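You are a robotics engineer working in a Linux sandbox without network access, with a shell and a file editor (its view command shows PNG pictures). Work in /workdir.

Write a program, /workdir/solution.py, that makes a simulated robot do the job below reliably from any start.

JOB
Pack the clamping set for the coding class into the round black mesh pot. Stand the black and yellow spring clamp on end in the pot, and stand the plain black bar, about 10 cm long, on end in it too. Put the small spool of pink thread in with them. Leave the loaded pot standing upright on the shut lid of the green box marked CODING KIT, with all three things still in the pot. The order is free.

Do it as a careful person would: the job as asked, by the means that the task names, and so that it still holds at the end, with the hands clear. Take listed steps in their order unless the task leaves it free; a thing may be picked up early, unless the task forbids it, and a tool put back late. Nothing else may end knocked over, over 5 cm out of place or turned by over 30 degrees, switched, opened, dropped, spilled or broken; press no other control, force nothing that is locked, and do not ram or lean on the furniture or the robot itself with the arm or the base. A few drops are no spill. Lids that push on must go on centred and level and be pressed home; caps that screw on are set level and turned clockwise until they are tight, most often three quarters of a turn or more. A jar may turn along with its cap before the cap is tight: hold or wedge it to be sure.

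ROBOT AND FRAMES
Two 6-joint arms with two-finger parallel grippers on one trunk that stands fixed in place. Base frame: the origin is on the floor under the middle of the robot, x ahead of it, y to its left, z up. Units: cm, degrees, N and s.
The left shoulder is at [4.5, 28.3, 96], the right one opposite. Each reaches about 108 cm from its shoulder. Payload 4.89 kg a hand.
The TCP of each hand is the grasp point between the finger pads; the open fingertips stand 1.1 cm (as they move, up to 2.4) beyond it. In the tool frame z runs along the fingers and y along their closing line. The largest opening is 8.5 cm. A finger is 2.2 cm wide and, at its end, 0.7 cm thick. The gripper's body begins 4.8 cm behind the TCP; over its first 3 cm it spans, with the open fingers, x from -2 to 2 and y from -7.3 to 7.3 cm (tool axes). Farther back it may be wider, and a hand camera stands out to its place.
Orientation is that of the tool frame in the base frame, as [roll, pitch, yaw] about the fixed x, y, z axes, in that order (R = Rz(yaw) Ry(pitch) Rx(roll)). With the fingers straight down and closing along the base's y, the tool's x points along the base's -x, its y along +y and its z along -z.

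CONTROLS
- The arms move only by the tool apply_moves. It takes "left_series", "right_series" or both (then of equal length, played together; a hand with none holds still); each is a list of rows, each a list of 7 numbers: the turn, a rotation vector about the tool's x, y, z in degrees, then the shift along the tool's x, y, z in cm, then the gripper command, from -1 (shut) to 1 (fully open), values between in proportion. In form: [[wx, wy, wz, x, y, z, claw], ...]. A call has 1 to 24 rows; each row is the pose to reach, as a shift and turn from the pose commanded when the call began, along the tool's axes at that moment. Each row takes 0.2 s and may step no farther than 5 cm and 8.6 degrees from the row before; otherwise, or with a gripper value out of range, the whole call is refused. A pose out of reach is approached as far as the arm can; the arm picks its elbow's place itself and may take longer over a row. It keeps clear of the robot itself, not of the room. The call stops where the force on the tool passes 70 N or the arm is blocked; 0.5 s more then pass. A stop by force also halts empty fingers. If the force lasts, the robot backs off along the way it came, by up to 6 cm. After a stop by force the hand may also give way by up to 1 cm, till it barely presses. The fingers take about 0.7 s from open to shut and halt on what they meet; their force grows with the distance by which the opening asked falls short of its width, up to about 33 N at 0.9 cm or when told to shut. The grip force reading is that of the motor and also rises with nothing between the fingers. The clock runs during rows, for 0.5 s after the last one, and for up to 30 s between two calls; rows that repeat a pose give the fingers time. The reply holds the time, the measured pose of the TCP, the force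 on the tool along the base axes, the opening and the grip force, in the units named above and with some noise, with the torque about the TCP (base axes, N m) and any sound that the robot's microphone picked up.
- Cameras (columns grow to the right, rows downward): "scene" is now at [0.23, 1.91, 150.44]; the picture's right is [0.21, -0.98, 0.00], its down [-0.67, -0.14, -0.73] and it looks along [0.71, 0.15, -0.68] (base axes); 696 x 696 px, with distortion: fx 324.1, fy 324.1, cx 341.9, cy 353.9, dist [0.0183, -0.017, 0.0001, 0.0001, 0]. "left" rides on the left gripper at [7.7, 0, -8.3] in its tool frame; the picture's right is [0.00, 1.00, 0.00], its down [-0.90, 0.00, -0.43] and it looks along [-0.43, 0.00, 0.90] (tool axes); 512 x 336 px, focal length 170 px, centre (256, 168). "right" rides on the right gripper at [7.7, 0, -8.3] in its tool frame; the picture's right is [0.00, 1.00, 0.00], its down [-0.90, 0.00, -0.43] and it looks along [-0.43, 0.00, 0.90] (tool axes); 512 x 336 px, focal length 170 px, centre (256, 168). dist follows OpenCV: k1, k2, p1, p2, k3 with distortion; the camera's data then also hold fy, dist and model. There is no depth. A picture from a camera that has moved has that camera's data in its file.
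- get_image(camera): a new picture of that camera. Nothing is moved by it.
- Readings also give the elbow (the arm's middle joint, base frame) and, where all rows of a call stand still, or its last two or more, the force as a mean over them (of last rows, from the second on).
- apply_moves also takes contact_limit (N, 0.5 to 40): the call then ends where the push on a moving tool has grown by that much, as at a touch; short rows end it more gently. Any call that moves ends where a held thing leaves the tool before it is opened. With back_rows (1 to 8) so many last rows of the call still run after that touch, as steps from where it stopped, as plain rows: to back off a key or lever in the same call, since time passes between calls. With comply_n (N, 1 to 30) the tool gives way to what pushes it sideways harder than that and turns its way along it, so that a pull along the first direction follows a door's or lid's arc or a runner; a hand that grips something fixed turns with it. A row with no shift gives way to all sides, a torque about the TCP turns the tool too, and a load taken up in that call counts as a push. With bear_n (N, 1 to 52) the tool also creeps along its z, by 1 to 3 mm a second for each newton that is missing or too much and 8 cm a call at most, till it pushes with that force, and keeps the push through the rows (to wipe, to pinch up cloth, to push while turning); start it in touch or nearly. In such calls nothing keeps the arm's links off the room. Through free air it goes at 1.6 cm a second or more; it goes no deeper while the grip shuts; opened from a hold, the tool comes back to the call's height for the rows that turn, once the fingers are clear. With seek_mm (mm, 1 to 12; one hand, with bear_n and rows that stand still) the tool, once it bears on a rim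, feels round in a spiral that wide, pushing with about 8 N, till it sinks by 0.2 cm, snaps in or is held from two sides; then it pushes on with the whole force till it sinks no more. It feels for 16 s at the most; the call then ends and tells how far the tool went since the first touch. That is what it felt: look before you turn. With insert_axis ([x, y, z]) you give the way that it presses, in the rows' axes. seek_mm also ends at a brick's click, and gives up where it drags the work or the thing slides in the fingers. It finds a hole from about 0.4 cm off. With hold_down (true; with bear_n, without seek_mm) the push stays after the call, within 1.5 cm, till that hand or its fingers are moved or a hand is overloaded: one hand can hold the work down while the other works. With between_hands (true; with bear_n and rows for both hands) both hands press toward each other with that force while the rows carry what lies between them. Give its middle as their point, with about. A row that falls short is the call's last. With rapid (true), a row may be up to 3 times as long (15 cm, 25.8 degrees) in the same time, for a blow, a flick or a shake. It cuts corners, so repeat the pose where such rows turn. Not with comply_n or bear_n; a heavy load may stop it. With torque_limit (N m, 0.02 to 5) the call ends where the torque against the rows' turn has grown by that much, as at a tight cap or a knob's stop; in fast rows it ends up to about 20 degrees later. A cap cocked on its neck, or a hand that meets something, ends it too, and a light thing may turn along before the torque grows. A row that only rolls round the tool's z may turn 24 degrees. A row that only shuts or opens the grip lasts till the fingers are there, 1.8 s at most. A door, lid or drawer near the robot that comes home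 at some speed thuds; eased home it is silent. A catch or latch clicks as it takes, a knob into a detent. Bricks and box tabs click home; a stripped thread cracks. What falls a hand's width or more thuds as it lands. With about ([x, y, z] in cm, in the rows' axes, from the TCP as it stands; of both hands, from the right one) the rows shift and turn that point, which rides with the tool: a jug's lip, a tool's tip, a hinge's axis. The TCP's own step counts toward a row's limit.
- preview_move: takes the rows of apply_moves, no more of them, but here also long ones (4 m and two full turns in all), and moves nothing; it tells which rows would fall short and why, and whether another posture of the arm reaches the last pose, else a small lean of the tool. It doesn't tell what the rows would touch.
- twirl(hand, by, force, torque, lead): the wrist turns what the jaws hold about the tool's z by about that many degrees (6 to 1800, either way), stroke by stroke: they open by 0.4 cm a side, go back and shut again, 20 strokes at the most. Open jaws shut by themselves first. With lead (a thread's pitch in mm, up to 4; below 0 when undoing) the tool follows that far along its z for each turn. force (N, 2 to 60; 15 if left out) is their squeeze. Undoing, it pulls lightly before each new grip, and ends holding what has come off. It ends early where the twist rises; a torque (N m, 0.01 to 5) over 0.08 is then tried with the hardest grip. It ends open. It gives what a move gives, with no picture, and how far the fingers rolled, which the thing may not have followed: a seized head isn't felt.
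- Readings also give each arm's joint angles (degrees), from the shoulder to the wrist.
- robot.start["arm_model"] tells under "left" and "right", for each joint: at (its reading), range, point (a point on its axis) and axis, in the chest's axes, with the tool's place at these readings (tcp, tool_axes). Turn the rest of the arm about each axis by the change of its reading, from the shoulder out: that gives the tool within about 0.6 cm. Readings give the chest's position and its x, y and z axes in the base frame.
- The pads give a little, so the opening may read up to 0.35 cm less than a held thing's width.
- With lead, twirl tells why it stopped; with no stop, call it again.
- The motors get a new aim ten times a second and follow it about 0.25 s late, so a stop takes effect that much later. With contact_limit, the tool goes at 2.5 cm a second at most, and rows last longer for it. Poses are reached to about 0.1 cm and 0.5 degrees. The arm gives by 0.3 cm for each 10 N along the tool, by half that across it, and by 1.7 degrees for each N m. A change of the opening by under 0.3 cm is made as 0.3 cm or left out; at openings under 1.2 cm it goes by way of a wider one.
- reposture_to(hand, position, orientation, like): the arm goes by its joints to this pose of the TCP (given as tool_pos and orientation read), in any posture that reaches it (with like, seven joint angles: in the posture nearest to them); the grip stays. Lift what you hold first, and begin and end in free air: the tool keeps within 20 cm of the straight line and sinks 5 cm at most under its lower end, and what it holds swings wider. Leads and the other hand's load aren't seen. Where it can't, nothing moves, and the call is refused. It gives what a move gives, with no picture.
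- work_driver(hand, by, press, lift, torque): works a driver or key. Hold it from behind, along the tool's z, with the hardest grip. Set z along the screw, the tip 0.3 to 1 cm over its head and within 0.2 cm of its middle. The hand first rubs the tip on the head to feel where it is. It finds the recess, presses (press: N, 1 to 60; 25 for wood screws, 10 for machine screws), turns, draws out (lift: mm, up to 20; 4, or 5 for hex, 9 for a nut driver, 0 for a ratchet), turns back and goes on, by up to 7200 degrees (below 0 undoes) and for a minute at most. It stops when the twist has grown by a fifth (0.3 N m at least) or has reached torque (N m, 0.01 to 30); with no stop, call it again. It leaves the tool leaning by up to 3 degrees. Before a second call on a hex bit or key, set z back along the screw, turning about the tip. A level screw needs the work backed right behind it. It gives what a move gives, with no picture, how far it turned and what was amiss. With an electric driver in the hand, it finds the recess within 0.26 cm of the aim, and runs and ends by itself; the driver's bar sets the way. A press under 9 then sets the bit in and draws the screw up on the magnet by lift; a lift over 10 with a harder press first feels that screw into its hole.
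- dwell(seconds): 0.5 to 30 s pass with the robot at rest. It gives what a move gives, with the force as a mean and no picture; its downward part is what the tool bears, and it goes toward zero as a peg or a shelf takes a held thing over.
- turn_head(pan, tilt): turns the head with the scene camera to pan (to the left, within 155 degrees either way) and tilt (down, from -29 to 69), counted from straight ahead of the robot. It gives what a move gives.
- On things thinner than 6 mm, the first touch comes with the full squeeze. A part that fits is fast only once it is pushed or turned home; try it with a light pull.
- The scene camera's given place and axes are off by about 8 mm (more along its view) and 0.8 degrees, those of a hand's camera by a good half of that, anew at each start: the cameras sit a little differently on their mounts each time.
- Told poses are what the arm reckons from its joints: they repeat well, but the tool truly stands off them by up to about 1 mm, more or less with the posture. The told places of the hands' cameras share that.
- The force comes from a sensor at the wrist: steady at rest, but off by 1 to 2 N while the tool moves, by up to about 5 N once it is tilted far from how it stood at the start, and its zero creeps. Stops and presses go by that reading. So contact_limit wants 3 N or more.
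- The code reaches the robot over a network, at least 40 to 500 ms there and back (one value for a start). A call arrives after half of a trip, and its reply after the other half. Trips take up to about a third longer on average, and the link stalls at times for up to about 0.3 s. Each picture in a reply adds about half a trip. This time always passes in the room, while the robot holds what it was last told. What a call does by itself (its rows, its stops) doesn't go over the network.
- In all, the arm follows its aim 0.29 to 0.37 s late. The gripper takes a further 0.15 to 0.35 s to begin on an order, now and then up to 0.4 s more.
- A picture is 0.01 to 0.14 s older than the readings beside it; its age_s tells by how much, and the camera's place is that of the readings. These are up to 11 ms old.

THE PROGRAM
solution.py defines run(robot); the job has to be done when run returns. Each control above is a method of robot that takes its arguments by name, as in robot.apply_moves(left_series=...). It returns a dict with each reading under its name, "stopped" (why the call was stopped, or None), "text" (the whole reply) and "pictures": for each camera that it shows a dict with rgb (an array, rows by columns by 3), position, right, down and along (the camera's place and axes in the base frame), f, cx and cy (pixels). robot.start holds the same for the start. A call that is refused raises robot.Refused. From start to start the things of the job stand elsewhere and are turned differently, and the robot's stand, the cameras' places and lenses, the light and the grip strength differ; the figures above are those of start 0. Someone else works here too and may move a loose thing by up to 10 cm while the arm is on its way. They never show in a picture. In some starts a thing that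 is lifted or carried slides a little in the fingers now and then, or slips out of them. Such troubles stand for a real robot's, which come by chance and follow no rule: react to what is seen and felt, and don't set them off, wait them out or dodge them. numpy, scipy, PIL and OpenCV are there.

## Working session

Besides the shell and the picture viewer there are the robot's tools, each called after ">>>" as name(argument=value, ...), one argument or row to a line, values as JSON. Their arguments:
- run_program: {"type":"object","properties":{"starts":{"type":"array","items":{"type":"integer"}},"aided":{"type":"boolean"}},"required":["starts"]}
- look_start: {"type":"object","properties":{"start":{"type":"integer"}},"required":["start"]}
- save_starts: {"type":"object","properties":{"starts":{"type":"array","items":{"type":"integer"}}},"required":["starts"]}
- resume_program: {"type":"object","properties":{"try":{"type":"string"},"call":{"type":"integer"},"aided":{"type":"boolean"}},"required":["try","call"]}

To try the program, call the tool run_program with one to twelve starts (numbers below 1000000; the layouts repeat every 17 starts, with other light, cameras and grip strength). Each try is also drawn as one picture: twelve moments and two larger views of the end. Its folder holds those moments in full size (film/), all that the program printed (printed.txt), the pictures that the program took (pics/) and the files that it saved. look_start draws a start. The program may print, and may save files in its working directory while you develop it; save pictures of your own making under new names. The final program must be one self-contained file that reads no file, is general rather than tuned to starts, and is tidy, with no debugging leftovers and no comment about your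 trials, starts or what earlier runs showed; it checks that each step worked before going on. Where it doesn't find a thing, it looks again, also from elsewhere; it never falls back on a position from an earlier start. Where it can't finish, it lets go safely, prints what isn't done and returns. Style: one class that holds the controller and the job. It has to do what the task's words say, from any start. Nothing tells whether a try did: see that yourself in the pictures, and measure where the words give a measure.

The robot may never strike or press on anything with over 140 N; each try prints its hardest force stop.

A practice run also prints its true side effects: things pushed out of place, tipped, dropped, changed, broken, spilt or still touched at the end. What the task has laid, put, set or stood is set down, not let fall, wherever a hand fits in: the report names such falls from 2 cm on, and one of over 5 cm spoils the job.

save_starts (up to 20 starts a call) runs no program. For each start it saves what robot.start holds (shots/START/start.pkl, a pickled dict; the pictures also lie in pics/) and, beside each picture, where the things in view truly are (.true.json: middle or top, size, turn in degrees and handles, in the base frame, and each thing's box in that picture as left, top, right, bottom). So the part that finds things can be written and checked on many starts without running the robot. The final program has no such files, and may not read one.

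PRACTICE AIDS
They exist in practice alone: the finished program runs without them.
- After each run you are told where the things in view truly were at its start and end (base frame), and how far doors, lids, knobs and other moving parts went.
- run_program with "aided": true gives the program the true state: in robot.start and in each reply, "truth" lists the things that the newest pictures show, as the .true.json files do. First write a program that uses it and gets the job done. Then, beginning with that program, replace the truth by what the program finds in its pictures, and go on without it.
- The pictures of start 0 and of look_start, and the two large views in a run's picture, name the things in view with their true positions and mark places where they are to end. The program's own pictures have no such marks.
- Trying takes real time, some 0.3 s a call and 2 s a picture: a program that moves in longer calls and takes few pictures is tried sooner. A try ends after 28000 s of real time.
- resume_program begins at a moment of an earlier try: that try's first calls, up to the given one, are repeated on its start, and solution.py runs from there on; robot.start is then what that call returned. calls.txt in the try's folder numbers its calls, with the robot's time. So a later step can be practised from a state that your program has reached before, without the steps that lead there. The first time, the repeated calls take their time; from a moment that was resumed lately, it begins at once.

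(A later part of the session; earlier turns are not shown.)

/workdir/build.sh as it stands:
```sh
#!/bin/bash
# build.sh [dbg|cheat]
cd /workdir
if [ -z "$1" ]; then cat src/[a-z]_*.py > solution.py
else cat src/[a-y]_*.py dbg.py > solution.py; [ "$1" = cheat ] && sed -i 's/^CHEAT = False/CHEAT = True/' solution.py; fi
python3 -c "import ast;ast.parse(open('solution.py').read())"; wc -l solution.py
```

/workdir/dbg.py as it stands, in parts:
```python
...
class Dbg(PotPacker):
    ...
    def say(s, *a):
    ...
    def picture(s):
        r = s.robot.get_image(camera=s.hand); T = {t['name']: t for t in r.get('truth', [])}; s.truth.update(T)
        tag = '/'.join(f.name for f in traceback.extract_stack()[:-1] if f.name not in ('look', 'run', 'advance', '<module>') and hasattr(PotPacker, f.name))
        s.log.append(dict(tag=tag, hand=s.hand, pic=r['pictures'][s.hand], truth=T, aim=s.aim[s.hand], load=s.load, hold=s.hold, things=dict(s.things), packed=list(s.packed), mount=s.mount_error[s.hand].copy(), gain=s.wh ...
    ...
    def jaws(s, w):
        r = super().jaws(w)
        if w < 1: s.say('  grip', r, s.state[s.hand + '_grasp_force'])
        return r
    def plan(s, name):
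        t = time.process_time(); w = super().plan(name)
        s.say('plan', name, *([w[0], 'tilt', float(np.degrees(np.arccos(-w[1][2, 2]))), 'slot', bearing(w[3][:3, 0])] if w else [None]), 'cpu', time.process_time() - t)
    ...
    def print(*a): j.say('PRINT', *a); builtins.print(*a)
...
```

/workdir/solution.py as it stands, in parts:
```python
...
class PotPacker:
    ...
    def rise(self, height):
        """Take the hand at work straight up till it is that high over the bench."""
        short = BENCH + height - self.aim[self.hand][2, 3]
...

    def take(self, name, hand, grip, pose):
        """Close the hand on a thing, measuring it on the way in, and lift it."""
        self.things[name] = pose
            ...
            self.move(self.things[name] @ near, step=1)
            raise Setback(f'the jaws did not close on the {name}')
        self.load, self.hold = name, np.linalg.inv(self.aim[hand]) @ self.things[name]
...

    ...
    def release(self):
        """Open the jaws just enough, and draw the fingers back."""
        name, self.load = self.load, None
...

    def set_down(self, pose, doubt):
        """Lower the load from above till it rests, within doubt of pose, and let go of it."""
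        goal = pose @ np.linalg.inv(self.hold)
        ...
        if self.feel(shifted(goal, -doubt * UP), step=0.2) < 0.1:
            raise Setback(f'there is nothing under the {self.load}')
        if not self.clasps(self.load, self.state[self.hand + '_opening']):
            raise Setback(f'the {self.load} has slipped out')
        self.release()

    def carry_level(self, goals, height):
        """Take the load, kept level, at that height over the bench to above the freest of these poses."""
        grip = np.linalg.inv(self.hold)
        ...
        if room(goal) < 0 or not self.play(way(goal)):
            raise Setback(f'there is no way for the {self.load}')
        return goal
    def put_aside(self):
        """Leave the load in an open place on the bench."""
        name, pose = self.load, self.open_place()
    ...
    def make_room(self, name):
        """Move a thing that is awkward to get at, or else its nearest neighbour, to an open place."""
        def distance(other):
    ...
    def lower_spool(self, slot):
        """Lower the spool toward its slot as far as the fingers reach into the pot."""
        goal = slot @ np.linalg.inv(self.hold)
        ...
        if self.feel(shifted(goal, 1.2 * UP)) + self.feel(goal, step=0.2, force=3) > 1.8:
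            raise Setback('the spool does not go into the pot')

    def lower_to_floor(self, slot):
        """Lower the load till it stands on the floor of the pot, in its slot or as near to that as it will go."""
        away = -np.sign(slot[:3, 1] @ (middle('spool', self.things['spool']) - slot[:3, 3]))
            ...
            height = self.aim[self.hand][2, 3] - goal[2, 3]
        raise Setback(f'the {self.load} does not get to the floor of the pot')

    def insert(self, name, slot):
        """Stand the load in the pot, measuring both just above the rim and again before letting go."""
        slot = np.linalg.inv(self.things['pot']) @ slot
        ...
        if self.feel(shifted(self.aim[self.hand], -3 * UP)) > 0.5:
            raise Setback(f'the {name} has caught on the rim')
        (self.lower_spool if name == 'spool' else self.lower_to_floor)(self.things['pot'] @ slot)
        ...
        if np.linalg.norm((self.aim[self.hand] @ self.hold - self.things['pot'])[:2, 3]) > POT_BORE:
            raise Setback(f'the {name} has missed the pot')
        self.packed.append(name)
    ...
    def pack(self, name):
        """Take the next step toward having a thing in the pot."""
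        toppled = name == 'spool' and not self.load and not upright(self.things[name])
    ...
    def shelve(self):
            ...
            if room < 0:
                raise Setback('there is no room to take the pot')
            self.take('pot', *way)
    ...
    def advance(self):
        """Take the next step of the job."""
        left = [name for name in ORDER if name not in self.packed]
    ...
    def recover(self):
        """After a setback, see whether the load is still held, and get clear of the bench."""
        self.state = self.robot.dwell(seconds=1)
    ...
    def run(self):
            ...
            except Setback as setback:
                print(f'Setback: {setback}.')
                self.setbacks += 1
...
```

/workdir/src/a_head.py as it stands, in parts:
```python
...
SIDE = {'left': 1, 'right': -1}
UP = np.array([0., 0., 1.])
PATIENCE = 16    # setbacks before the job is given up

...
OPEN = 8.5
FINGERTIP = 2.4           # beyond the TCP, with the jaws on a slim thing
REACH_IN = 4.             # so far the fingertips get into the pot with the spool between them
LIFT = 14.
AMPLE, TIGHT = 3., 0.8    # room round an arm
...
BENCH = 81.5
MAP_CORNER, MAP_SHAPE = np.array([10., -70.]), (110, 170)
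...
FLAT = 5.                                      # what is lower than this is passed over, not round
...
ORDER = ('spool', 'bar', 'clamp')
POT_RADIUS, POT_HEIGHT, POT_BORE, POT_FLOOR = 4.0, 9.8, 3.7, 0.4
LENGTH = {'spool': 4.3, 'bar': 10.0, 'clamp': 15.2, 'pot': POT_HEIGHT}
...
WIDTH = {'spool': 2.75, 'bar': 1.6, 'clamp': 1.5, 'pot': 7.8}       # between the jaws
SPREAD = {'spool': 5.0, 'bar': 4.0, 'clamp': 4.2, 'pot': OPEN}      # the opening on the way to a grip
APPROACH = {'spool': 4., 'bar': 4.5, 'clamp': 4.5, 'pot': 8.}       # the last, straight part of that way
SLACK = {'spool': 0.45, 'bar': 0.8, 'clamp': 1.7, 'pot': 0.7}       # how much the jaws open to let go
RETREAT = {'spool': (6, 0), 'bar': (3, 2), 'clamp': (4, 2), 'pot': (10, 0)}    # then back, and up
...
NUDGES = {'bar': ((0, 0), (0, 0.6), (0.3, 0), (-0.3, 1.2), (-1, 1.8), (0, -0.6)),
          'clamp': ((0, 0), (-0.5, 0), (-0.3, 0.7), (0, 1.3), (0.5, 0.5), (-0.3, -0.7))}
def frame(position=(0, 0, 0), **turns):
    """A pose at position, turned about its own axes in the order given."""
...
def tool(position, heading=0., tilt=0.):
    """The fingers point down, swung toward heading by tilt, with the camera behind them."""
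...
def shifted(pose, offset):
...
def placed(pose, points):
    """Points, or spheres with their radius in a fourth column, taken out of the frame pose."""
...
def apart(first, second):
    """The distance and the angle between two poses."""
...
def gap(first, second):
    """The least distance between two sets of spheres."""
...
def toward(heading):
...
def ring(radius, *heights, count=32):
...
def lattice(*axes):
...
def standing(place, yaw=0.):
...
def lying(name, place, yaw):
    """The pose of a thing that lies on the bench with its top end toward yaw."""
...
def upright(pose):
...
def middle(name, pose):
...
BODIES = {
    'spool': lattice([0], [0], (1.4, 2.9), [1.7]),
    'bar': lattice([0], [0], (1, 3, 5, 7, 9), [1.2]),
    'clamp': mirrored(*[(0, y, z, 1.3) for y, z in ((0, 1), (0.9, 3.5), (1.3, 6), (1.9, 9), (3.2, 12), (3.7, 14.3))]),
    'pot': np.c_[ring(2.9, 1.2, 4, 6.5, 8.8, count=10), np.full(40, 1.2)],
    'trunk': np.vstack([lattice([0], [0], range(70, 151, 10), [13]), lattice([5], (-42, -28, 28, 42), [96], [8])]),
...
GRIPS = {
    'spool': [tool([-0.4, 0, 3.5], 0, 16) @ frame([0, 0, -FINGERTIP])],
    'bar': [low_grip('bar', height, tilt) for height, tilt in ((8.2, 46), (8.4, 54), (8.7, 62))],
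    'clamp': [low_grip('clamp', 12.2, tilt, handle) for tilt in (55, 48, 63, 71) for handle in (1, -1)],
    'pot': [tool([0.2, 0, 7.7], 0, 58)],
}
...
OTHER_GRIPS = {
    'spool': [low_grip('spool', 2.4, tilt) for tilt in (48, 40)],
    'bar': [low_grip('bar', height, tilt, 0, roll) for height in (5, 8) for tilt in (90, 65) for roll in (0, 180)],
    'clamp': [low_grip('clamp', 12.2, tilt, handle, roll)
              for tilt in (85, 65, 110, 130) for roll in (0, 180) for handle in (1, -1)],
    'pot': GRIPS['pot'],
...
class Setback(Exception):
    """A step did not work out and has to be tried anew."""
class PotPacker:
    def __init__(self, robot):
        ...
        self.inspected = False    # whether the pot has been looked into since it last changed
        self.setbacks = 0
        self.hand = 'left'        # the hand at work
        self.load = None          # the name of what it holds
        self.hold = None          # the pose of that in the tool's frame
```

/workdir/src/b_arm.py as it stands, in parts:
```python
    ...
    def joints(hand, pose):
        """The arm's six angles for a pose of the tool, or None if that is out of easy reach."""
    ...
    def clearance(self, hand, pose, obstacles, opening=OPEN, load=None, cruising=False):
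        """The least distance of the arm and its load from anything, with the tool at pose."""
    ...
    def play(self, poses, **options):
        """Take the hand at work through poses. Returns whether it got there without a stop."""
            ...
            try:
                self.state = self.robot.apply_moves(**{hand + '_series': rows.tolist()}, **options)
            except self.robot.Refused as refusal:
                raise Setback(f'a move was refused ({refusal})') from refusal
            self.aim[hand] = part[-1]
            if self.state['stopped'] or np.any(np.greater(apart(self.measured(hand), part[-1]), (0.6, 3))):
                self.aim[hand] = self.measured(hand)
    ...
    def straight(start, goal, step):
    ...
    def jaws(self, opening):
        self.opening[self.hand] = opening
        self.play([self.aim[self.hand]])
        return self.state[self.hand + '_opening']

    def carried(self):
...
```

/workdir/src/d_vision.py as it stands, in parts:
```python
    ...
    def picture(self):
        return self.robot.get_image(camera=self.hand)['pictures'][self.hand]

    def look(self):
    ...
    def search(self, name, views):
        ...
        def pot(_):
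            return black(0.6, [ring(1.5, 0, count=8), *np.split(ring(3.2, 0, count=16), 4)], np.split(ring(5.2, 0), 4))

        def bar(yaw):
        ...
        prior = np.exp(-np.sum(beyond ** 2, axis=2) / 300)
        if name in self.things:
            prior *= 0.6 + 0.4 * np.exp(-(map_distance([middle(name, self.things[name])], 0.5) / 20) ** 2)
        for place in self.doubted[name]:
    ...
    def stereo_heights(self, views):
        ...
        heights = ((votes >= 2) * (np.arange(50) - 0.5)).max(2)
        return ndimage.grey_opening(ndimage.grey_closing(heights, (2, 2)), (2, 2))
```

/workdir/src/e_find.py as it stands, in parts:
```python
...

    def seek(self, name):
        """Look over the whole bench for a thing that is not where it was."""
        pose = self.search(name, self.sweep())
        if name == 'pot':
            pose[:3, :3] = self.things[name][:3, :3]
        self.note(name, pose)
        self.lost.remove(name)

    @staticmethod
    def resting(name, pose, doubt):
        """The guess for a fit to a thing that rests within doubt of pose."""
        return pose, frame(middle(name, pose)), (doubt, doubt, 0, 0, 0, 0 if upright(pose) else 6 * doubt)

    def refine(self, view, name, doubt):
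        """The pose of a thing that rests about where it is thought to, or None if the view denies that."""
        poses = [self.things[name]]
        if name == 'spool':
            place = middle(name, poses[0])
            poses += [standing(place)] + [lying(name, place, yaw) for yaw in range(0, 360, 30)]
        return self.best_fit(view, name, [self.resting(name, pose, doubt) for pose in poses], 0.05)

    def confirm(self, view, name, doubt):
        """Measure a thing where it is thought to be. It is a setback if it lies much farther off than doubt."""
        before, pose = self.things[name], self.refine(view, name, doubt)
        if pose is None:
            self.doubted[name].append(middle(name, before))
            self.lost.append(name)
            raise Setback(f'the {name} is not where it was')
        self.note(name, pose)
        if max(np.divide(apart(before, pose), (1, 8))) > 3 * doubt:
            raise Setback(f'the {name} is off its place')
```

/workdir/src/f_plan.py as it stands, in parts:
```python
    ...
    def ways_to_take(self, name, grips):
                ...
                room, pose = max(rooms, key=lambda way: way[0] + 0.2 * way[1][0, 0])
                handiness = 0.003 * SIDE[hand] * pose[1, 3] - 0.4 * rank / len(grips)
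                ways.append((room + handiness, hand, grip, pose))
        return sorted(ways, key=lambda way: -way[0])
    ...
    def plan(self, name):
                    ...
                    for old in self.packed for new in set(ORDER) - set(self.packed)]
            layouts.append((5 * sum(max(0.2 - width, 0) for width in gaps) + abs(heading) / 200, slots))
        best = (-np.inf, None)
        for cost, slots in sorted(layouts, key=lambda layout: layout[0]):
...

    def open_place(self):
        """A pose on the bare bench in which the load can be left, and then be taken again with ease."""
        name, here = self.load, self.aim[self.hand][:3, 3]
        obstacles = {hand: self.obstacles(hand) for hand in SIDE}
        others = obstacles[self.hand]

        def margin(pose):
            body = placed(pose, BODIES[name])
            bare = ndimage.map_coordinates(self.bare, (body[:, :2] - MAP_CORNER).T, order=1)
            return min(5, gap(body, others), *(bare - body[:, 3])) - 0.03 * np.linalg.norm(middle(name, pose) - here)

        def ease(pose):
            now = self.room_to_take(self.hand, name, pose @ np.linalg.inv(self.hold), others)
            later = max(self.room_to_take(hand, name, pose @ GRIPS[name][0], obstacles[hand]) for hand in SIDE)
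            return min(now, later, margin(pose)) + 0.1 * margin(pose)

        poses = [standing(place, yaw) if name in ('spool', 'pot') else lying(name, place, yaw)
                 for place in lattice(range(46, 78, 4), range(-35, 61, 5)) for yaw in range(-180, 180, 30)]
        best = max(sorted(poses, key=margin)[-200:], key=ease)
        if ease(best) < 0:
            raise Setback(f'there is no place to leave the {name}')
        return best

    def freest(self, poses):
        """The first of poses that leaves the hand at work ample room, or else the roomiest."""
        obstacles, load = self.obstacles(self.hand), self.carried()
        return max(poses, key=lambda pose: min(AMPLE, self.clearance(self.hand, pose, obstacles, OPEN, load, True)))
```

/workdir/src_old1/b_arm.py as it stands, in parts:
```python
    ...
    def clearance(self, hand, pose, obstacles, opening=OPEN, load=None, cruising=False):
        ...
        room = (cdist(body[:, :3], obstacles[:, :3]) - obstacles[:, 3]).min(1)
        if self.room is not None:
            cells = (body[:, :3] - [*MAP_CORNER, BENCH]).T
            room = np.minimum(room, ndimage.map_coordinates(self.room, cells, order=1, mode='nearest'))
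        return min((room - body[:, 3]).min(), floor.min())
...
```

View /workdir/v/a.png

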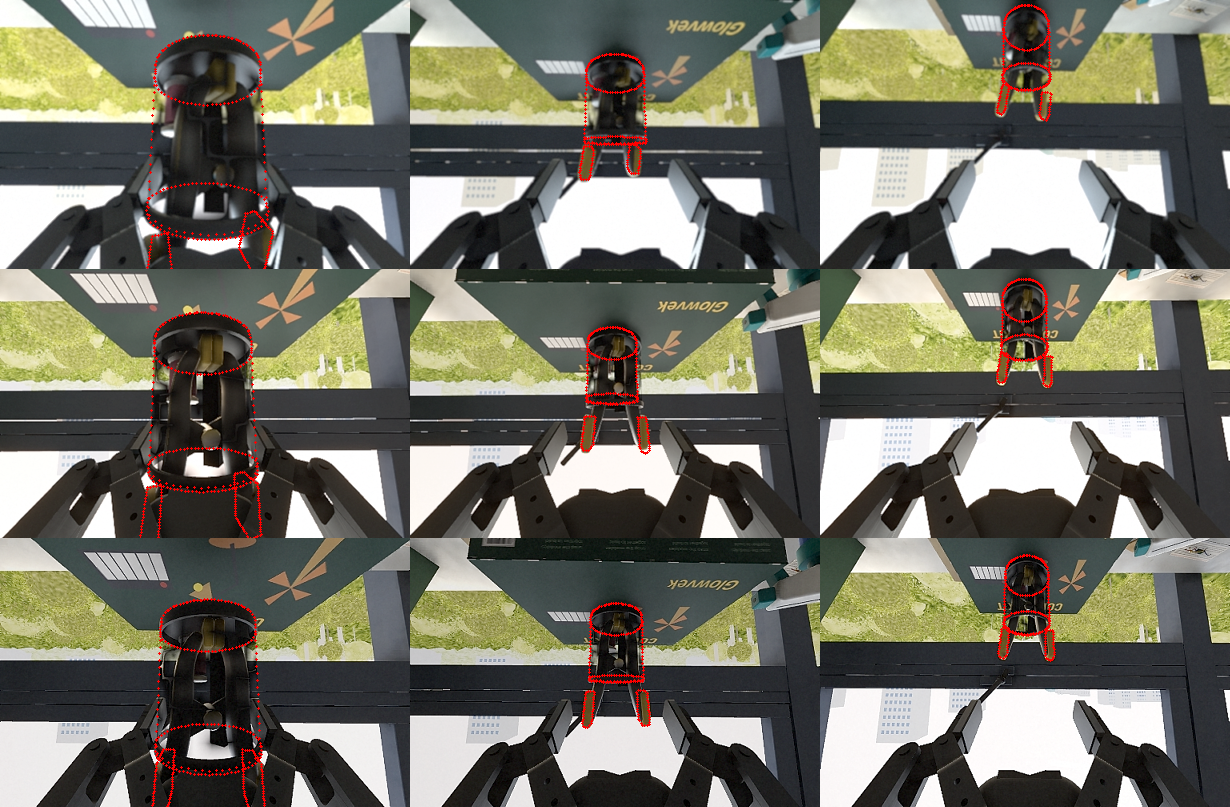

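```bash
cd /workdir && cp -r src src_v1 && python3 - <<'E'
import re
def sub(f,a,b,n=1):
    s=open(f).read(); assert s.count(a)>=1,(f,a); open(f,'w').write(s.replace(a,b,n))
def tail(f,a,b):
    s=open(f).read(); i=s.index(a); open(f,'w').write(s[:i]+b)
H='src/a_head.py'
sub(H,"PATIENCE = 16 ","PATIENCE = 25 ")
sub(H,"""        self.setbacks = 0
""","""        self.barred = []          # (name, slot) where a thing would not go in
        self.fumbles = 0          # grips that have failed since the last good one
        self.fell_at_pot = False  # whether the last thing that slipped did so over the pot
        self.setbacks = 0
""")
sub(H,"""        self.hold = None          # the pose of that in the tool's frame
""","""        self.hold = None          # the pose of that in the tool's frame
        self.stopgap = False      # whether that is to go back on the bench
""")
V='src/d_vision.py'
sub(V,"""        return self.robot.get_image(camera=self.hand)['pictures'][self.hand]
""","""        self.state = self.robot.get_image(camera=self.hand)
        return self.state['pictures'][self.hand]
""")
sub(V,"""            return black(0.6, [ring(1.5, 0, count=8), *np.split(ring(3.2, 0, count=16), 4)], np.split(ring(5.2, 0), 4))
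""","""            floor = [ring(3.4, 0)] if self.packed else [ring(1.5, 0, count=8), *np.split(ring(3.2, 0, count=16), 4)]
            return black(0.6, floor, np.split(ring(5.2, 0), 4))
""")
sub(V,"""        if name in self.things:
            prior *=""","""        if self.room is not None:
            prior *= np.kron(self.room[..., 0] > 0, np.ones((2, 2)))
            prior *=""")
tail('src/e_find.py',"    def seek(self, name):",'''    def seek(self, name):
        """Look over the whole bench for a thing that is not where it was."""
        if name == 'bar' and self.fell_at_pot and len(self.doubted[name]) >= 2:
            self.packed.append(name)    # black on black, it does not show in the pot
            self.things[name] = self.things['pot']
        else:
            pose = self.search(name, self.sweep())
            if name == 'pot':
                pose[:3, :3] = self.things[name][:3, :3]
            self.note(name, pose)
        self.lost.remove(name)

    def miss(self, name):
        """A thing is not to be seen in its place. The pot is first looked for twice more near by."""
        self.doubted[name].append(middle(name, self.things[name]))
        if name != 'pot' or len(self.doubted[name]) % 3 == 0:
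            self.lost.append(name)
        raise Setback(f'the {name} is not where it was')

    @staticmethod
    def resting(name, pose, doubt):
        """The guess for a fit to a thing that rests within doubt of pose."""
        return pose, frame(middle(name, pose)), (doubt, doubt, 0, 0, 0, 0 if upright(pose) else 6 * doubt)

    def refine(self, view, name, doubt):
        """The pose of a thing that rests about where it is thought to, or None if the view denies that."""
        poses = [self.things[name]]
        if name == 'spool':
            place = middle(name, poses[0])
            poses += [standing(place)] + [lying(name, place, yaw) for yaw in range(0, 360, 30)]
        if name == 'pot':
            poses.append(self.fit(view, name, *self.resting(name, poses[0], 6))[0])
        return self.best_fit(view, name, [self.resting(name, pose, doubt) for pose in poses], 0.05)

    def confirm(self, view, name, doubt):
        """Measure a thing where it is thought to be. It is a setback if it lies much farther off than doubt."""
        before, pose = self.things[name], self.refine(view, name, doubt)
        if pose is None:
            self.miss(name)
        self.note(name, pose)
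        if max(np.divide(apart(before, pose), (1, 8))) > 3 * doubt:
            raise Setback(f'the {name} is off its place')

    def glimpse_pot(self, view):
        """Measure the pot in a close view that shows only part of it. Returns whether it is there."""
        pose, _, merit = self.fit(view, 'pot', *self.resting('pot', self.things['pot'], 0.5))
        if merit > 0.08:
            self.note('pot', pose)
        return merit > 0.08

    def find_in_pot(self, view, name):
        """Measure the spool, or the clamp by its handles, in the pot. Returns whether it is there."""
        foot, before = shifted(self.things['pot'], POT_FLOOR * UP)[:3, 3], self.things[name]
        if name == 'spool':
            places = middle(name, before), foot, *(foot + ring(1.7, 0, count=8))
            poses = [standing(place) for place in places]
            poses += [lying(name, foot + side * toward(yaw + 90), yaw) for yaw in range(0, 180, 30) for side in (-1, 1)]
            pose = self.best_fit(view, name, [self.resting(name, shifted(pose, POT_FLOOR * UP), 0.6) for pose in poses])
        else:
            poses = [before] * (name in self.packed) + [frame(foot, z=yaw) for yaw in range(0, 180, 30)]
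            pose = self.best_fit(view, 'handles', [(pose, pose, (0.6, 0.6, 0.2, 6, 10, 12)) for pose in poses], 0.1)
        if pose is None or np.linalg.norm(middle(name, pose)[:2] - foot[:2]) > POT_BORE:
            return False
        self.things[name] = pose
        return True

    def overlook(self, name):
        """Measure a thing from above, past the load if there is one. Returns the view."""
        place = standing(middle(name, self.things[name]))
        aside = 0 if self.load is None else -9 if self.hold[1, 3] > 0 else 9
        headings = np.roll((0, -30, 30), len(self.doubted[name]))
        poses = [place @ frame(z=heading) @ tool([ahead, aside, height], 0, 10)
                 for height in (24, 28, 33) for heading in headings for ahead in (3, 0)]
        if self.load is None and self.joints(self.hand, self.freest(poses)) is None:
            self.use(self.other(self.hand))
        pose = self.freest(poses)
        if self.joints(self.hand, pose) is None:
            self.miss(name)
        self.travel(pose)
        view = self.look()
        self.confirm(view, name, 0.8)
        self.doubted[name] = []
        return view
''')
P='src/f_plan.py'
sub(P,"""                handiness = 0.003 * SIDE[hand] * pose[1, 3] - 0.4 * rank / len(grips)
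""","""                handiness = 0.003 * SIDE[hand] * pose[1, 3] - 0.4 * ((rank - self.fumbles) % len(grips)) / len(grips)
""")
sub(P,"""            layouts.append((5 * sum(max(0.2 - width, 0) for width in gaps) + abs(heading) / 200, slots))
""","""            refusals = sum(other == name and apart(slots[name], slot)[1] < 15 for other, slot in self.barred)
            layouts.append((5 * sum(max(0.2 - width, 0) for width in gaps) + refusals + abs(heading) / 200, slots))
""")
s=open(P).read(); i=s.index("    def open_place"); j=s.index("    def freest")
s=s[:i]+'''    def open_place(self):
        """A pose on the bare bench in which the load can be left, and then be taken again with ease.

        With it comes the pose in which to let go: a thing that has swung in the fingers may have to be
        stood there at a slant, on its foot.
        """
        name, here = self.load, self.aim[self.hand][:3, 3]
        obstacles = {hand: self.obstacles(hand) for hand in SIDE}
        others = obstacles[self.hand]

        def margin(pose):
            body = placed(pose, BODIES[name])
            bare = ndimage.map_coordinates(self.bare, (body[:, :2] - MAP_CORNER).T, order=1)
            return min(5, gap(body, others), *(bare - body[:, 3])) - 0.03 * np.linalg.norm(middle(name, pose) - here)

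        def ease(pose, slant):
            now = self.room_to_take(self.hand, name, pose @ slant @ np.linalg.inv(self.hold), others)
            later = max(self.room_to_take(hand, name, pose @ GRIPS[name][0], obstacles[hand]) for hand in SIDE)
            return min(now, later, margin(pose)) + 0.1 * margin(pose)

        stands = name in ('spool', 'pot')
        poses = sorted([standing(place, yaw) if stands else lying(name, place, yaw) for yaw in range(-180, 180, 30)
                        for place in lattice(range(46, 78, 4), range(-35, 61, 5))], key=margin)[-200:]
        for angle in [0] if stands else (0, 20, 40, 60):
            eases = [ease(pose, frame(y=-angle)) for pose in poses]
            if max(eases) > 0:
                return poses[np.argmax(eases)], poses[np.argmax(eases)] @ frame(y=-angle)
        raise Setback(f'there is no place to leave the {name}')

'''+s[j:]
open(P,'w').write(s)
E
cat > src/g_job.py <<'E'

    # ------------------------------------------------------------------ handling

    def rise(self, height):
        """Take the hand at work straight up till it is that high over the bench."""
        short = BENCH + height - self.aim[self.hand][2, 3]
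        if short > 0.5:
            self.move(shifted(self.aim[self.hand], short * UP), step=1.5)

    def clasps(self, name):
        return abs(self.state[self.hand + '_opening'] - WIDTH[name]) < 0.5

    def check_grip(self):
        if not self.clasps(self.load):
            raise Setback(f'the {self.load} has slipped out')

    def take(self, name, hand, grip, pose, stopgap=False):
        """Close the hand on a thing, measuring it on the way in, and lift it."""
        self.things[name] = pose
        self.use(hand)
        self.jaws(OPEN)
        near = grip @ frame([0, 0, -APPROACH[name]])
        self.travel(self.freest([shifted(pose @ near @ frame([0, 0, -back]), (up + self.setbacks % 3) * UP)
                                 for back, up in ((5, 5), (2, 8), (0, 12))]))
        self.confirm(self.look(), name, 0.8)
        self.opening[hand] = SPREAD[name]
        self.move(self.things[name] @ near)
        self.confirm(self.look(), name, 0.3)
        self.move(self.things[name] @ near)
        if self.feel(self.things[name] @ grip, force=5) < 0.5:
            self.jaws(0)
        if self.opening[hand] > 0 or not self.clasps(name):
            self.fumbles += 1
            self.jaws(SPREAD[name])
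            self.move(self.things[name] @ near, step=1)
            if self.fumbles % 3 == 0:
                self.miss(name)
            raise Setback(f'the jaws did not close on the {name}')
        self.load, self.hold, self.stopgap = name, np.linalg.inv(self.aim[hand]) @ self.things[name], stopgap
        self.doubted[name], self.fumbles, self.inspected = [], 0, False
        self.move(shifted(self.aim[hand], LIFT * UP), step=1.5)
        self.check_hold(self.look())

    def check_hold(self, view):
        """See how the load sits in the fingers. The clamp always settles a little; it or the bar may have swung."""
        self.check_grip()
        name, hand = self.load, self.aim[self.hand]
        if name not in ('bar', 'clamp'):
            return
        pose, pads = hand @ self.hold, frame([0, 0, FINGERTIP - 0.7])
        pivot = shifted(pose, (hand @ pads - pose)[:3, 3])
        spread = (0.1, 0.15, 0.3, 2, 5, 2) if name == 'clamp' else (0.03, 0.05, 0.3, 0.3, 5, 0.3)
        guesses = [(pose, pivot, spread if name == 'clamp' else np.zeros(6))]
        for swing in range(-84, 85, 12):
            guesses.append((hand @ pads @ frame(y=swing) @ np.linalg.inv(pads) @ self.hold, pivot, spread))
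        seen = self.best_fit(view, name, guesses, 0.15)
        if seen is not None:
            self.hold = np.linalg.inv(hand) @ seen
            if self.hold[2, 0] < 0:
                self.hold = self.hold @ frame(z=180)

    def release(self):
        """Open the jaws just enough, and draw the fingers back."""
        name, self.load = self.load, None
        self.note(name, self.aim[self.hand] @ self.hold)
        self.inspected = False
        self.jaws(WIDTH[name] + SLACK[name])
        back, up = RETREAT[name]
        self.move(shifted(self.aim[self.hand] @ frame([0, 0, -back]), up * UP), step=1)

    def set_down(self, pose, doubt):
        """Lower the load from above till it rests, within doubt of pose, and let go of it."""
        goal = pose @ np.linalg.inv(self.hold)
        self.move(shifted(goal, doubt * UP), step=1)
        if self.feel(shifted(goal, -doubt * UP), step=0.2) < 0.1:
            raise Setback(f'there is nothing under the {self.load}')
        self.check_grip()
        self.release()

    def carry_level(self, goals, height):
        """Take the load, kept level, at that height over the bench to above the freest of these poses."""
        grip = np.linalg.inv(self.hold)
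        self.rise(height + grip[2, 3])
        start, obstacles, load = self.aim[self.hand], self.obstacles(self.hand), self.carried()

        def way(goal):
            return self.straight(start, shifted(goal @ grip, (BENCH + height - goal[2, 3]) * UP), 2)

        def room(goal):
            return min(AMPLE, self.clearance(self.hand, goal @ grip, obstacles),
                       *[self.clearance(self.hand, pose, obstacles, OPEN, load) for pose in way(goal)])

        goal = max(goals, key=room)
        if room(goal) < 0 or not self.play(way(goal)):
            raise Setback(f'there is no way for the {self.load}')
        return goal

    def put_aside(self):
        """Leave the load in an open place on the bench."""
        name = self.load
        at_rest, let_go = self.open_place()
        if name == 'pot':
            self.carry_level([let_go], LIFT)
        else:
            self.travel(shifted(let_go, (FLAT + 3) * UP) @ np.linalg.inv(self.hold))
        self.check_hold(self.look())
        self.set_down(let_go, 1.5)
        self.note(name, at_rest)

    def make_room(self, name):
        """Move a thing that is awkward to get at, or else its nearest neighbour, to an open place."""
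        def distance(other):
            return np.linalg.norm(middle(other, self.things[other]) - middle(name, self.things[name]))

        self.overlook(name)
        for other in sorted(set(LENGTH) - set(self.packed), key=distance):
            grips = GRIPS if upright(self.things[other]) else OTHER_GRIPS
            room, *way = self.ways_to_take(other, grips[other])[0]
            if room > -0.3:
                self.take(other, *way, stopgap=True)
                return
        self.miss(name)

    # ------------------------------------------------------------------ the job

    def inspect_pot(self):
        """See that the pot stands in its place, and whether what was last put in or was lost is in it."""
        view = self.overlook('pot')
        if self.load:
            self.check_hold(view)
        for name in () if self.load else ('spool', 'clamp'):
            inside = name in self.packed + self.lost and self.find_in_pot(view, name)
            if inside and name in self.lost:
                self.lost.remove(name)
                self.packed.append(name)
            elif not inside and self.packed[-1:] == [name]:
                self.packed.remove(name)
                self.miss(name)
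        self.inspected = True

    def lower_spool(self, slot):
        """Lower the spool toward its slot as far as the fingers reach into the pot."""
        goal = slot @ np.linalg.inv(self.hold)
        goal = shifted(goal, (BENCH + POT_HEIGHT - REACH_IN - placed(goal, [0, 0, FINGERTIP])[2]) * UP)
        if self.feel(shifted(goal, 1.2 * UP)) + self.feel(goal, step=0.2, force=3) > 1.8:
            raise Setback('the spool does not go into the pot')

    def lower_to_floor(self, slot):
        """Lower the load till it stands on the floor of the pot, in its slot or as near to that as it will go."""
        away = -np.sign(slot[:3, 1] @ (middle('spool', self.things['spool']) - slot[:3, 3]))
        height = LENGTH['spool'] + 1.2
        for ahead, aside in NUDGES[self.load]:
            goal = slot @ frame([ahead, aside * away, 0]) @ np.linalg.inv(self.hold)
            if (self.feel(shifted(goal, height * UP)) < 0.6 and self.feel(shifted(goal, 1.2 * UP)) < 0.3
                    and self.feel(shifted(goal, -1.2 * UP), step=0.2) < 2.2):
                return
            self.check_grip()
            self.move(shifted(self.aim[self.hand], 1.5 * UP), step=1)
            height = self.aim[self.hand][2, 3] - goal[2, 3]
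        raise Setback(f'the {self.load} does not get to the floor of the pot')

    def insert(self, name, slot):
        """Stand the load in the pot, measuring both just above the rim and again before letting go."""
        inside = np.linalg.inv(self.things['pot']) @ slot
        above = shifted(inside, -0.25 * inside[:3, 3] * [1, 1, 0] + (POT_HEIGHT + 1.5) * UP)
        self.travel(self.things['pot'] @ above @ np.linalg.inv(self.hold))
        view, before = self.look(), self.hold
        self.check_hold(view)
        if apart(before, self.hold)[1] > 12:
            raise Setback(f'the {name} has swung in the fingers')
        if self.in_sight(self.project(view, self.things['pot'][:3, 3] + ring(POT_RADIUS, 0))).all():
            self.confirm(view, 'pot', 0.4)
        self.barred.append((name, slot))
        self.move(self.things['pot'] @ above @ np.linalg.inv(self.hold), step=1)
        if self.feel(shifted(self.aim[self.hand], -3 * UP)) > 0.5:
            raise Setback(f'the {name} has caught on the rim')
        (self.lower_spool if name == 'spool' else self.lower_to_floor)(self.things['pot'] @ inside)
        view = self.look()
        (self.check_hold(view) if name == 'clamp' else self.check_grip())
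        if not (self.glimpse_pot(view)
                and np.linalg.norm((self.aim[self.hand] @ self.hold - self.things['pot'])[:2, 3]) < POT_BORE):
            raise Setback(f'the {name} has missed the pot')
        self.barred = []
        self.packed.append(name)
        self.release()

    def pack(self, name):
        """Take the next step toward having a thing in the pot."""
        toppled = name == 'spool' and not self.load and not upright(self.things[name])
        way = None if toppled else self.plan(name)
        if self.load and way:
            self.insert(name, way[3])
        elif self.load:
            self.stopgap = True
            raise Setback(f'there is no room over the pot with the {name} held like that')
        elif way:
            self.take(name, *way[:3])
        else:
            self.make_room(name if toppled or self.ways_to_take(name, GRIPS[name])[0][0] <= TIGHT else 'pot')

    def shelve(self):
        """Take the next step toward having the loaded pot on the lid."""
        if self.load is None:
            room, *way = self.ways_to_take('pot', GRIPS['pot'])[0]
            if room < 0:
                raise Setback('there is no room to take the pot')
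            self.take('pot', *way)
        goals = [frame(self.lid, z=-SIDE[self.hand] * turn) for turn in (0, 15, 30, 45, -15)]
        self.set_down(self.carry_level(goals, self.lid[2] - BENCH + 5), 3)

    def shelved(self):
        return 'pot' in self.things and self.load is None and self.things['pot'][2, 3] > BENCH + FLAT

    def check_shelved(self):
        """Draw back from the lid, and see that the pot stands there with the clamp's handles up."""
        seen = False
        for offset in ((0, 0, 0), (-2, 0, 5), (-2, 0, 5)):
            self.move(shifted(self.aim[self.hand], offset))
            if not seen:
                view = self.look()
                seen = self.glimpse_pot(view) and self.find_in_pot(view, 'clamp')
        if not seen:
            raise Setback('the loaded pot is not to be seen standing on the lid')

    def advance(self):
        """Take the next step of the job."""
        left = [name for name in ORDER if name not in self.packed]
        if self.room is None:
            self.survey()
        elif self.load and self.stopgap:
            self.put_aside()
        elif 'pot' in self.lost:
            self.seek('pot')
        elif not self.inspected and self.load != 'pot':
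            self.inspect_pot()
        elif self.lost:
            self.seek(self.lost[0])
        elif left:
            self.pack(left[0])
        else:
            self.shelve()

    def recover(self):
        """After a setback, see whether the load is still held, and get clear of the bench."""
        self.state = self.robot.dwell(seconds=1)
        if self.load and not self.clasps(self.load):
            name, self.load = self.load, None
            place = middle(name, self.aim[self.hand] @ self.hold)
            self.fell_at_pot = np.linalg.norm((place - self.things['pot'][:3, 3])[:2]) < 2 * POT_RADIUS
            self.note(name, shifted(self.things[name], (place - middle(name, self.things[name])) * [1, 1, 0]))
            self.lost.append(name)
        self.inspected = False
        self.rise(27 if self.load else 20)
        if self.load is None:
            self.jaws(OPEN)

    def unload(self):
        if self.load:
            self.put_aside()

    def unload_here(self):
        """Leave a load that there was no better place for on whatever is under it."""
        here = self.aim[self.hand]
        if self.load and self.feel(shifted(here, (BENCH - here[2, 3]) * UP)) > 0.5:
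            self.release()

    def park(self):
        self.rise(20)
        for hand in SIDE:
            self.use(hand)

    def attempt(self, step):
        """Returns whether a step went off without a setback."""
        try:
            step()
        except (Setback, self.robot.Refused) as setback:
            print(f'Setback: {setback}.')
            self.setbacks += 1
            return False
        return True

    def run(self):
        while not self.shelved() and self.setbacks <= PATIENCE:
            if not self.attempt(self.advance):
                self.attempt(self.recover)
        undone = [f'the {name} is not in the pot' for name in ORDER if name not in self.packed]
        if not (self.shelved() and self.attempt(self.check_shelved)):
            undone.append('the pot does not stand on the lid')
        for step in (self.unload, self.unload_here, self.park):
            self.attempt(step)
        print(f'Not done: {"; ".join(undone)}.' if undone else 'Done.')
E
python3 - <<'E'
def sub(f,a,b,n=1):
    s=open(f).read(); assert s.count(a)>=1,(f,a); open(f,'w').write(s.replace(a,b,n))
B='/workdir/src/b_arm.py'
sub(B,"""            try:
                self.state = self.robot.apply_moves(**{hand + '_series': rows.tolist()}, **options)
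            except self.robot.Refused as refusal:
                raise Setback(f'a move was refused ({refusal})') from refusal
""","""            self.state = self.robot.apply_moves(**{hand + '_series': rows.tolist()}, **options)
""")
sub(B,"""        self.play([self.aim[self.hand]])
        return self.state[self.hand + '_opening']
""","""        self.play([self.aim[self.hand]])
""")
sub('/workdir/src/g_job.py',"""        (self.check_hold(view) if name == 'clamp' else self.check_grip())
""","""        self.check_grip()
        if name == 'clamp':
            self.check_hold(view)
""")
D='/workdir/dbg.py'
sub(D,"r = s.robot.get_image(camera=s.hand); T","r = s.state = s.robot.get_image(camera=s.hand); T")
sub(D,"""        r = super().jaws(w)
        if w < 1: s.say('  grip', r, s.state[s.hand + '_grasp_force'])
        return r
""","""        super().jaws(w)
        if w < 1: s.say('  grip', s.state[s.hand + '_opening'], s.state[s.hand + '_grasp_force'])
    def glimpse_pot(s, view):
        r = super().glimpse_pot(view); f = s.tried[-1]; s.log[-1]['fits'].append(f); s.say('  glimpse', float(f[6]), apart(f[1], f[4])[0]); return r
""")
sub(D,"f.name not in ('look', 'run', 'advance', '<module>')","f.name not in ('look', 'run', 'advance', '<module>', 'attempt', 'pack')")
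E
./build.sh dbg
```

```text
1240 solution.py
```

>>> run_program(
  starts=[5,6,8,10,11,12],
  aided=true,
)

```text
start 5: the program crashed; ended at 6 s after 4 calls; force stops 0; side effects: none; picture: runs/013_start5/film.png
truly, at the start (base frame, cm): thread spool middle [52.3, -24.3, 83.6], turned -132.0 degrees; pen pot middle [49.6, 10.8, 86.4], turned -119.0 degrees; spring clamp middle [63.5, 28.3, 82.7], turned 160.0 degrees; black spacer bar middle [64.8, -0.6, 82.4], turned -170.0 degrees; kit box middle [92.0, 6.3, 103.4], turned -91.0 degrees
truly, at the end (base frame, cm): thread spool middle [52.3, -24.3, 83.6], turned -132.0 degrees; pen pot middle [49.6, 10.8, 86.4], turned -119.0 degrees; spring clamp middle [63.5, 28.3, 82.7], turned 160.0 degrees; black spacer bar middle [64.8, -0.6, 82.4], turned -170.0 degrees; kit box middle [92.0, 6.3, 103.4], turned -91.0 degrees; spray bottle trigger middle [84.0, 22.7, 104.0], turned to -0.0 degrees (shut 0.0, open 20.0)
truly, parts that move: spray bottle trigger turns from 0 (shut) to 20 (open) degrees: -0 at the start, -0 to -0 on the way, -0 at the end
Traceback (most recent call last):
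  File "solution.py", line 1238, in run
    try: j.run()
         ~~~~~^^
  File "solution.py", line 1165, in run
    if not self.attempt(self.advance):
           ~~~~~~~~~~~~^^^^^^^^^^^^^^
  File "solution.py", line 1156, in attempt
    step()
    ~~~~^^
  File "solution.py", line 1110, in advance
    self.survey()
    ~~~~~~~~~~~^^
  File "solution.py", line 1233, in survey
    super().survey(); s.say('survey lid', s.lid, 'true', s.truth.get('kit box', {}).get('centre'), 'mount', s.mount_error['left'], s.mount_error['right'])
    ~~~~~~~~~~~~~~^^
  File "solution.py", line 653, in survey
    pictures.append(self.picture())
                    ~~~~~~~~~~~~^^
  File "solution.py", line 1190, in picture
    s.log.append(dict(tag=tag, hand=s.hand, pic=r['pictures'][s.hand], truth=T, aim=s.aim[s.hand], load=s.load, hold=s.hold, things=dict(s.things), packed=list(s.packed), mount=s.mount_error[s.hand].copy(), gain=s.white_gain[s.hand], fits=[], time=s.state['time'], opening=s.state[s.hand + '_opening']))
                                                                                                                                                                                                                                                        ~~~~~~~^^^^^^^^
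KeyError: 'time'

start 6: the program crashed; ended at 7 s after 4 calls; force stops 0; side effects: none; picture: runs/013_start6/film.png
truly, at the start (base frame, cm): thread spool middle [58.1, 10.4, 83.6], turned -81.0 degrees; pen pot middle [72.0, 5.5, 86.4], turned 160.0 degrees; spring clamp middle [72.5, 28.3, 82.7], turned -168.0 degrees; black spacer bar middle [55.0, -26.3, 82.4], turned 2.0 degrees; kit box middle [97.0, 6.3, 103.4], turned -91.0 degrees
truly, at the end (base frame, cm): thread spool middle [58.1, 10.4, 83.6], turned -81.0 degrees; pen pot middle [72.0, 5.5, 86.4], turned 160.0 degrees; spring clamp middle [72.5, 28.3, 82.7], turned -168.0 degrees; black spacer bar middle [55.0, -26.3, 82.4], turned 2.0 degrees; kit box middle [97.0, 6.3, 103.4], turned -91.0 degrees
Traceback (most recent call last):
  File "solution.py", line 1238, in run
    try: j.run()
         ~~~~~^^
  File "solution.py", line 1165, in run
    if not self.attempt(self.advance):
           ~~~~~~~~~~~~^^^^^^^^^^^^^^
  File "solution.py", line 1156, in attempt
    step()
    ~~~~^^
  File "solution.py", line 1110, in advance
    self.survey()
    ~~~~~~~~~~~^^
  File "solution.py", line 1233, in survey
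    super().survey(); s.say('survey lid', s.lid, 'true', s.truth.get('kit box', {}).get('centre'), 'mount', s.mount_error['left'], s.mount_error['right'])
    ~~~~~~~~~~~~~~^^
  File "solution.py", line 653, in survey
    pictures.append(self.picture())
                    ~~~~~~~~~~~~^^
  File "solution.py", line 1190, in picture
    s.log.append(dict(tag=tag, hand=s.hand, pic=r['pictures'][s.hand], truth=T, aim=s.aim[s.hand], load=s.load, hold=s.hold, things=dict(s.things), packed=list(s.packed), mount=s.mount_error[s.hand].copy(), gain=s.white_gain[s.hand], fits=[], time=s.state['time'], opening=s.state[s.hand + '_opening']))
                                                                                                                                                                                                                                                        ~~~~~~~^^^^^^^^
KeyError: 'time'

start 8: the program crashed; ended at 6 s after 4 calls; force stops 0; side effects: none; picture: runs/013_start8/film.png
truly, at the start (base frame, cm): thread spool middle [56.1, -16.9, 83.6], turned -66.0 degrees; pen pot middle [65.4, 16.1, 86.4], turned 111.0 degrees; spring clamp middle [60.9, 39.9, 82.7], turned -21.0 degrees; black spacer bar middle [64.3, -9.7, 82.4], turned -164.0 degrees; kit box middle [92.0, 11.3, 103.4], turned -91.0 degrees
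truly, at the end (base frame, cm): thread spool middle [56.1, -16.9, 83.6], turned -66.0 degrees; pen pot middle [65.4, 16.1, 86.4], turned 111.0 degrees; spring clamp middle [60.9, 39.9, 82.7], turned -21.0 degrees; black spacer bar middle [64.3, -9.7, 82.4], turned -164.0 degrees; kit box middle [92.0, 11.3, 103.4], turned -91.0 degrees
Traceback (most recent call last):
  File "solution.py", line 1238, in run
    try: j.run()
         ~~~~~^^
  File "solution.py", line 1165, in run
    if not self.attempt(self.advance):
           ~~~~~~~~~~~~^^^^^^^^^^^^^^
  File "solution.py", line 1156, in attempt
    step()
    ~~~~^^
  File "solution.py", line 1110, in advance
    self.survey()
    ~~~~~~~~~~~^^
  File "solution.py", line 1233, in survey
    super().survey(); s.say('survey lid', s.lid, 'true', s.truth.get('kit box', {}).get('centre'), 'mount', s.mount_error['left'], s.mount_error['right'])
    ~~~~~~~~~~~~~~^^
  File "solution.py", line 653, in survey
    pictures.append(self.picture())
                    ~~~~~~~~~~~~^^
  File "solution.py", line 1190, in picture
    s.log.append(dict(tag=tag, hand=s.hand, pic=r['pictures'][s.hand], truth=T, aim=s.aim[s.hand], load=s.load, hold=s.hold, things=dict(s.things), packed=list(s.packed), mount=s.mount_error[s.hand].copy(), gain=s.white_gain[s.hand], fits=[], time=s.state['time'], opening=s.state[s.hand + '_opening']))
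                                                                                                                                                                                                                                                        ~~~~~~~^^^^^^^^
KeyError: 'time'

start 10: the program crashed; ended at 6 s after 4 calls; force stops 0; side effects: none; picture: runs/013_start10/film.png
truly, at the start (base frame, cm): thread spool middle [65.3, -6.2, 83.6], turned 98.0 degrees; pen pot middle [61.2, 14.9, 86.4], turned -138.0 degrees; spring clamp middle [70.8, 42.7, 82.7], turned -82.0 degrees; black spacer bar middle [53.2, -21.4, 82.4], turned 29.0 degrees; kit box middle [97.0, 11.3, 103.4], turned -91.0 degrees
truly, at the end (base frame, cm): thread spool middle [65.3, -6.2, 83.6], turned 98.0 degrees; pen pot middle [61.2, 14.9, 86.4], turned -138.0 degrees; spring clamp middle [70.8, 42.7, 82.7], turned -82.0 degrees; black spacer bar middle [53.2, -21.4, 82.4], turned 29.0 degrees; kit box middle [97.0, 11.3, 103.4], turned -91.0 degrees
Traceback (most recent call last):
  File "solution.py", line 1238, in run
    try: j.run()
         ~~~~~^^
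  File "solution.py", line 1165, in run
    if not self.attempt(self.advance):
           ~~~~~~~~~~~~^^^^^^^^^^^^^^
  File "solution.py", line 1156, in attempt
    step()
    ~~~~^^
  File "solution.py", line 1110, in advance
    self.survey()
    ~~~~~~~~~~~^^
  File "solution.py", line 1233, in survey
    super().survey(); s.say('survey lid', s.lid, 'true', s.truth.get('kit box', {}).get('centre'), 'mount', s.mount_error['left'], s.mount_error['right'])
    ~~~~~~~~~~~~~~^^
  File "solution.py", line 653, in survey
    pictures.append(self.picture())
                    ~~~~~~~~~~~~^^
  File "solution.py", line 1190, in picture
    s.log.append(dict(tag=tag, hand=s.hand, pic=r['pictures'][s.hand], truth=T, aim=s.aim[s.hand], load=s.load, hold=s.hold, things=dict(s.things), packed=list(s.packed), mount=s.mount_error[s.hand].copy(), gain=s.white_gain[s.hand], fits=[], time=s.state['time'], opening=s.state[s.hand + '_opening']))
                                                                                                                                                                                                                                                        ~~~~~~~^^^^^^^^
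KeyError: 'time'

start 11: the program crashed; ended at 7 s after 4 calls; force stops 0; side effects: none; picture: runs/013_start11/film.png
truly, at the start (base frame, cm): thread spool middle [46.9, -17.0, 83.6], turned 158.0 degrees; pen pot middle [59.3, 2.7, 86.4], turned 99.0 degrees; spring clamp middle [59.1, 25.6, 82.7], turned 166.0 degrees; black spacer bar middle [69.3, -18.6, 82.4], turned 104.0 degrees; kit box middle [92.0, 6.3, 103.4], turned -91.0 degrees
truly, at the end (base frame, cm): thread spool middle [46.9, -17.0, 83.6], turned 158.0 degrees; pen pot middle [59.3, 2.7, 86.4], turned 99.0 degrees; spring clamp middle [59.1, 25.6, 82.7], turned 166.0 degrees; black spacer bar middle [69.3, -18.6, 82.4], turned 104.0 degrees; kit box middle [92.0, 6.3, 103.4], turned -91.0 degrees; spray bottle trigger middle [84.0, 22.7, 104.0], turned to -0.0 degrees (shut 0.0, open 20.0)
truly, parts that move: spray bottle trigger turns from 0 (shut) to 20 (open) degrees: -0 at the start, -0 to -0 on the way, -0 at the end
Traceback (most recent call last):
  File "solution.py", line 1238, in run
    try: j.run()
         ~~~~~^^
  File "solution.py", line 1165, in run
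    if not self.attempt(self.advance):
           ~~~~~~~~~~~~^^^^^^^^^^^^^^
  File "solution.py", line 1156, in attempt
    step()
    ~~~~^^
  File "solution.py", line 1110, in advance
    self.survey()
    ~~~~~~~~~~~^^
  File "solution.py", line 1233, in survey
    super().survey(); s.say('survey lid', s.lid, 'true', s.truth.get('kit box', {}).get('centre'), 'mount', s.mount_error['left'], s.mount_error['right'])
    ~~~~~~~~~~~~~~^^
  File "solution.py", line 653, in survey
    pictures.append(self.picture())
                    ~~~~~~~~~~~~^^
  File "solution.py", line 1190, in picture
    s.log.append(dict(tag=tag, hand=s.hand, pic=r['pictures'][s.hand], truth=T, aim=s.aim[s.hand], load=s.load, hold=s.hold, things=dict(s.things), packed=list(s.packed), mount=s.mount_error[s.hand].copy(), gain=s.white_gain[s.hand], fits=[], time=s.state['time'], opening=s.state[s.hand + '_opening']))
                                                                                                                                                                                                                                                        ~~~~~~~^^^^^^^^
KeyError: 'time'

start 12: the program crashed; ended at 7 s after 4 calls; force stops 0; side effects: none; picture: runs/013_start12/film.png
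truly, at the start (base frame, cm): thread spool middle [72.9, -2.1, 83.6], turned 133.0 degrees; pen pot middle [58.0, -6.3, 86.4], turned 145.0 degrees; spring clamp middle [58.6, 14.6, 82.7], turned 39.0 degrees; black spacer bar middle [77.4, -18.2, 82.4], turned -158.0 degrees; kit box middle [97.0, 1.3, 103.4], turned -91.0 degrees
truly, at the end (base frame, cm): thread spool middle [72.9, -2.1, 83.6], turned 133.0 degrees; pen pot middle [58.0, -6.3, 86.4], turned 145.0 degrees; spring clamp middle [58.6, 14.6, 82.7], turned 39.0 degrees; black spacer bar middle [77.4, -18.2, 82.4], turned -158.0 degrees; kit box middle [97.0, 1.3, 103.4], turned -91.0 degrees
Traceback (most recent call last):
  File "solution.py", line 1238, in run
    try: j.run()
         ~~~~~^^
  File "solution.py", line 1165, in run
    if not self.attempt(self.advance):
           ~~~~~~~~~~~~^^^^^^^^^^^^^^
  File "solution.py", line 1156, in attempt
    step()
    ~~~~^^
  File "solution.py", line 1110, in advance
    self.survey()
    ~~~~~~~~~~~^^
  File "solution.py", line 1233, in survey
    super().survey(); s.say('survey lid', s.lid, 'true', s.truth.get('kit box', {}).get('centre'), 'mount', s.mount_error['left'], s.mount_error['right'])
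    ~~~~~~~~~~~~~~^^
  File "solution.py", line 653, in survey
    pictures.append(self.picture())
                    ~~~~~~~~~~~~^^
  File "solution.py", line 1190, in picture
    s.log.append(dict(tag=tag, hand=s.hand, pic=r['pictures'][s.hand], truth=T, aim=s.aim[s.hand], load=s.load, hold=s.hold, things=dict(s.things), packed=list(s.packed), mount=s.mount_error[s.hand].copy(), gain=s.white_gain[s.hand], fits=[], time=s.state['time'], opening=s.state[s.hand + '_opening']))
                                                                                                                                                                                                                                                        ~~~~~~~^^^^^^^^
KeyError: 'time'
```

```bash
cd /workdir && python3 - <<'E'
def sub(f,a,b,n=1):
    s=open(f).read(); assert s.count(a)>=1,(f,a); open(f,'w').write(s.replace(a,b,n))
sub('src/d_vision.py',"""        self.state = self.robot.get_image(camera=self.hand)
        return self.state['pictures'][self.hand]
""","""        return self.robot.get_image(camera=self.hand)['pictures'][self.hand]
""")
sub('src/g_job.py',"""    def clasps(self, name):
""","""    def clasps(self, name):
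        self.state = self.robot.dwell(seconds=0.5)
""")
sub('src/g_job.py',"""        self.state = self.robot.dwell(seconds=1)
""","")
sub('dbg.py',"r = s.state = s.robot.get_image","r = s.robot.get_image")
E
./build.sh dbg
```

```text
1239 solution.py
```

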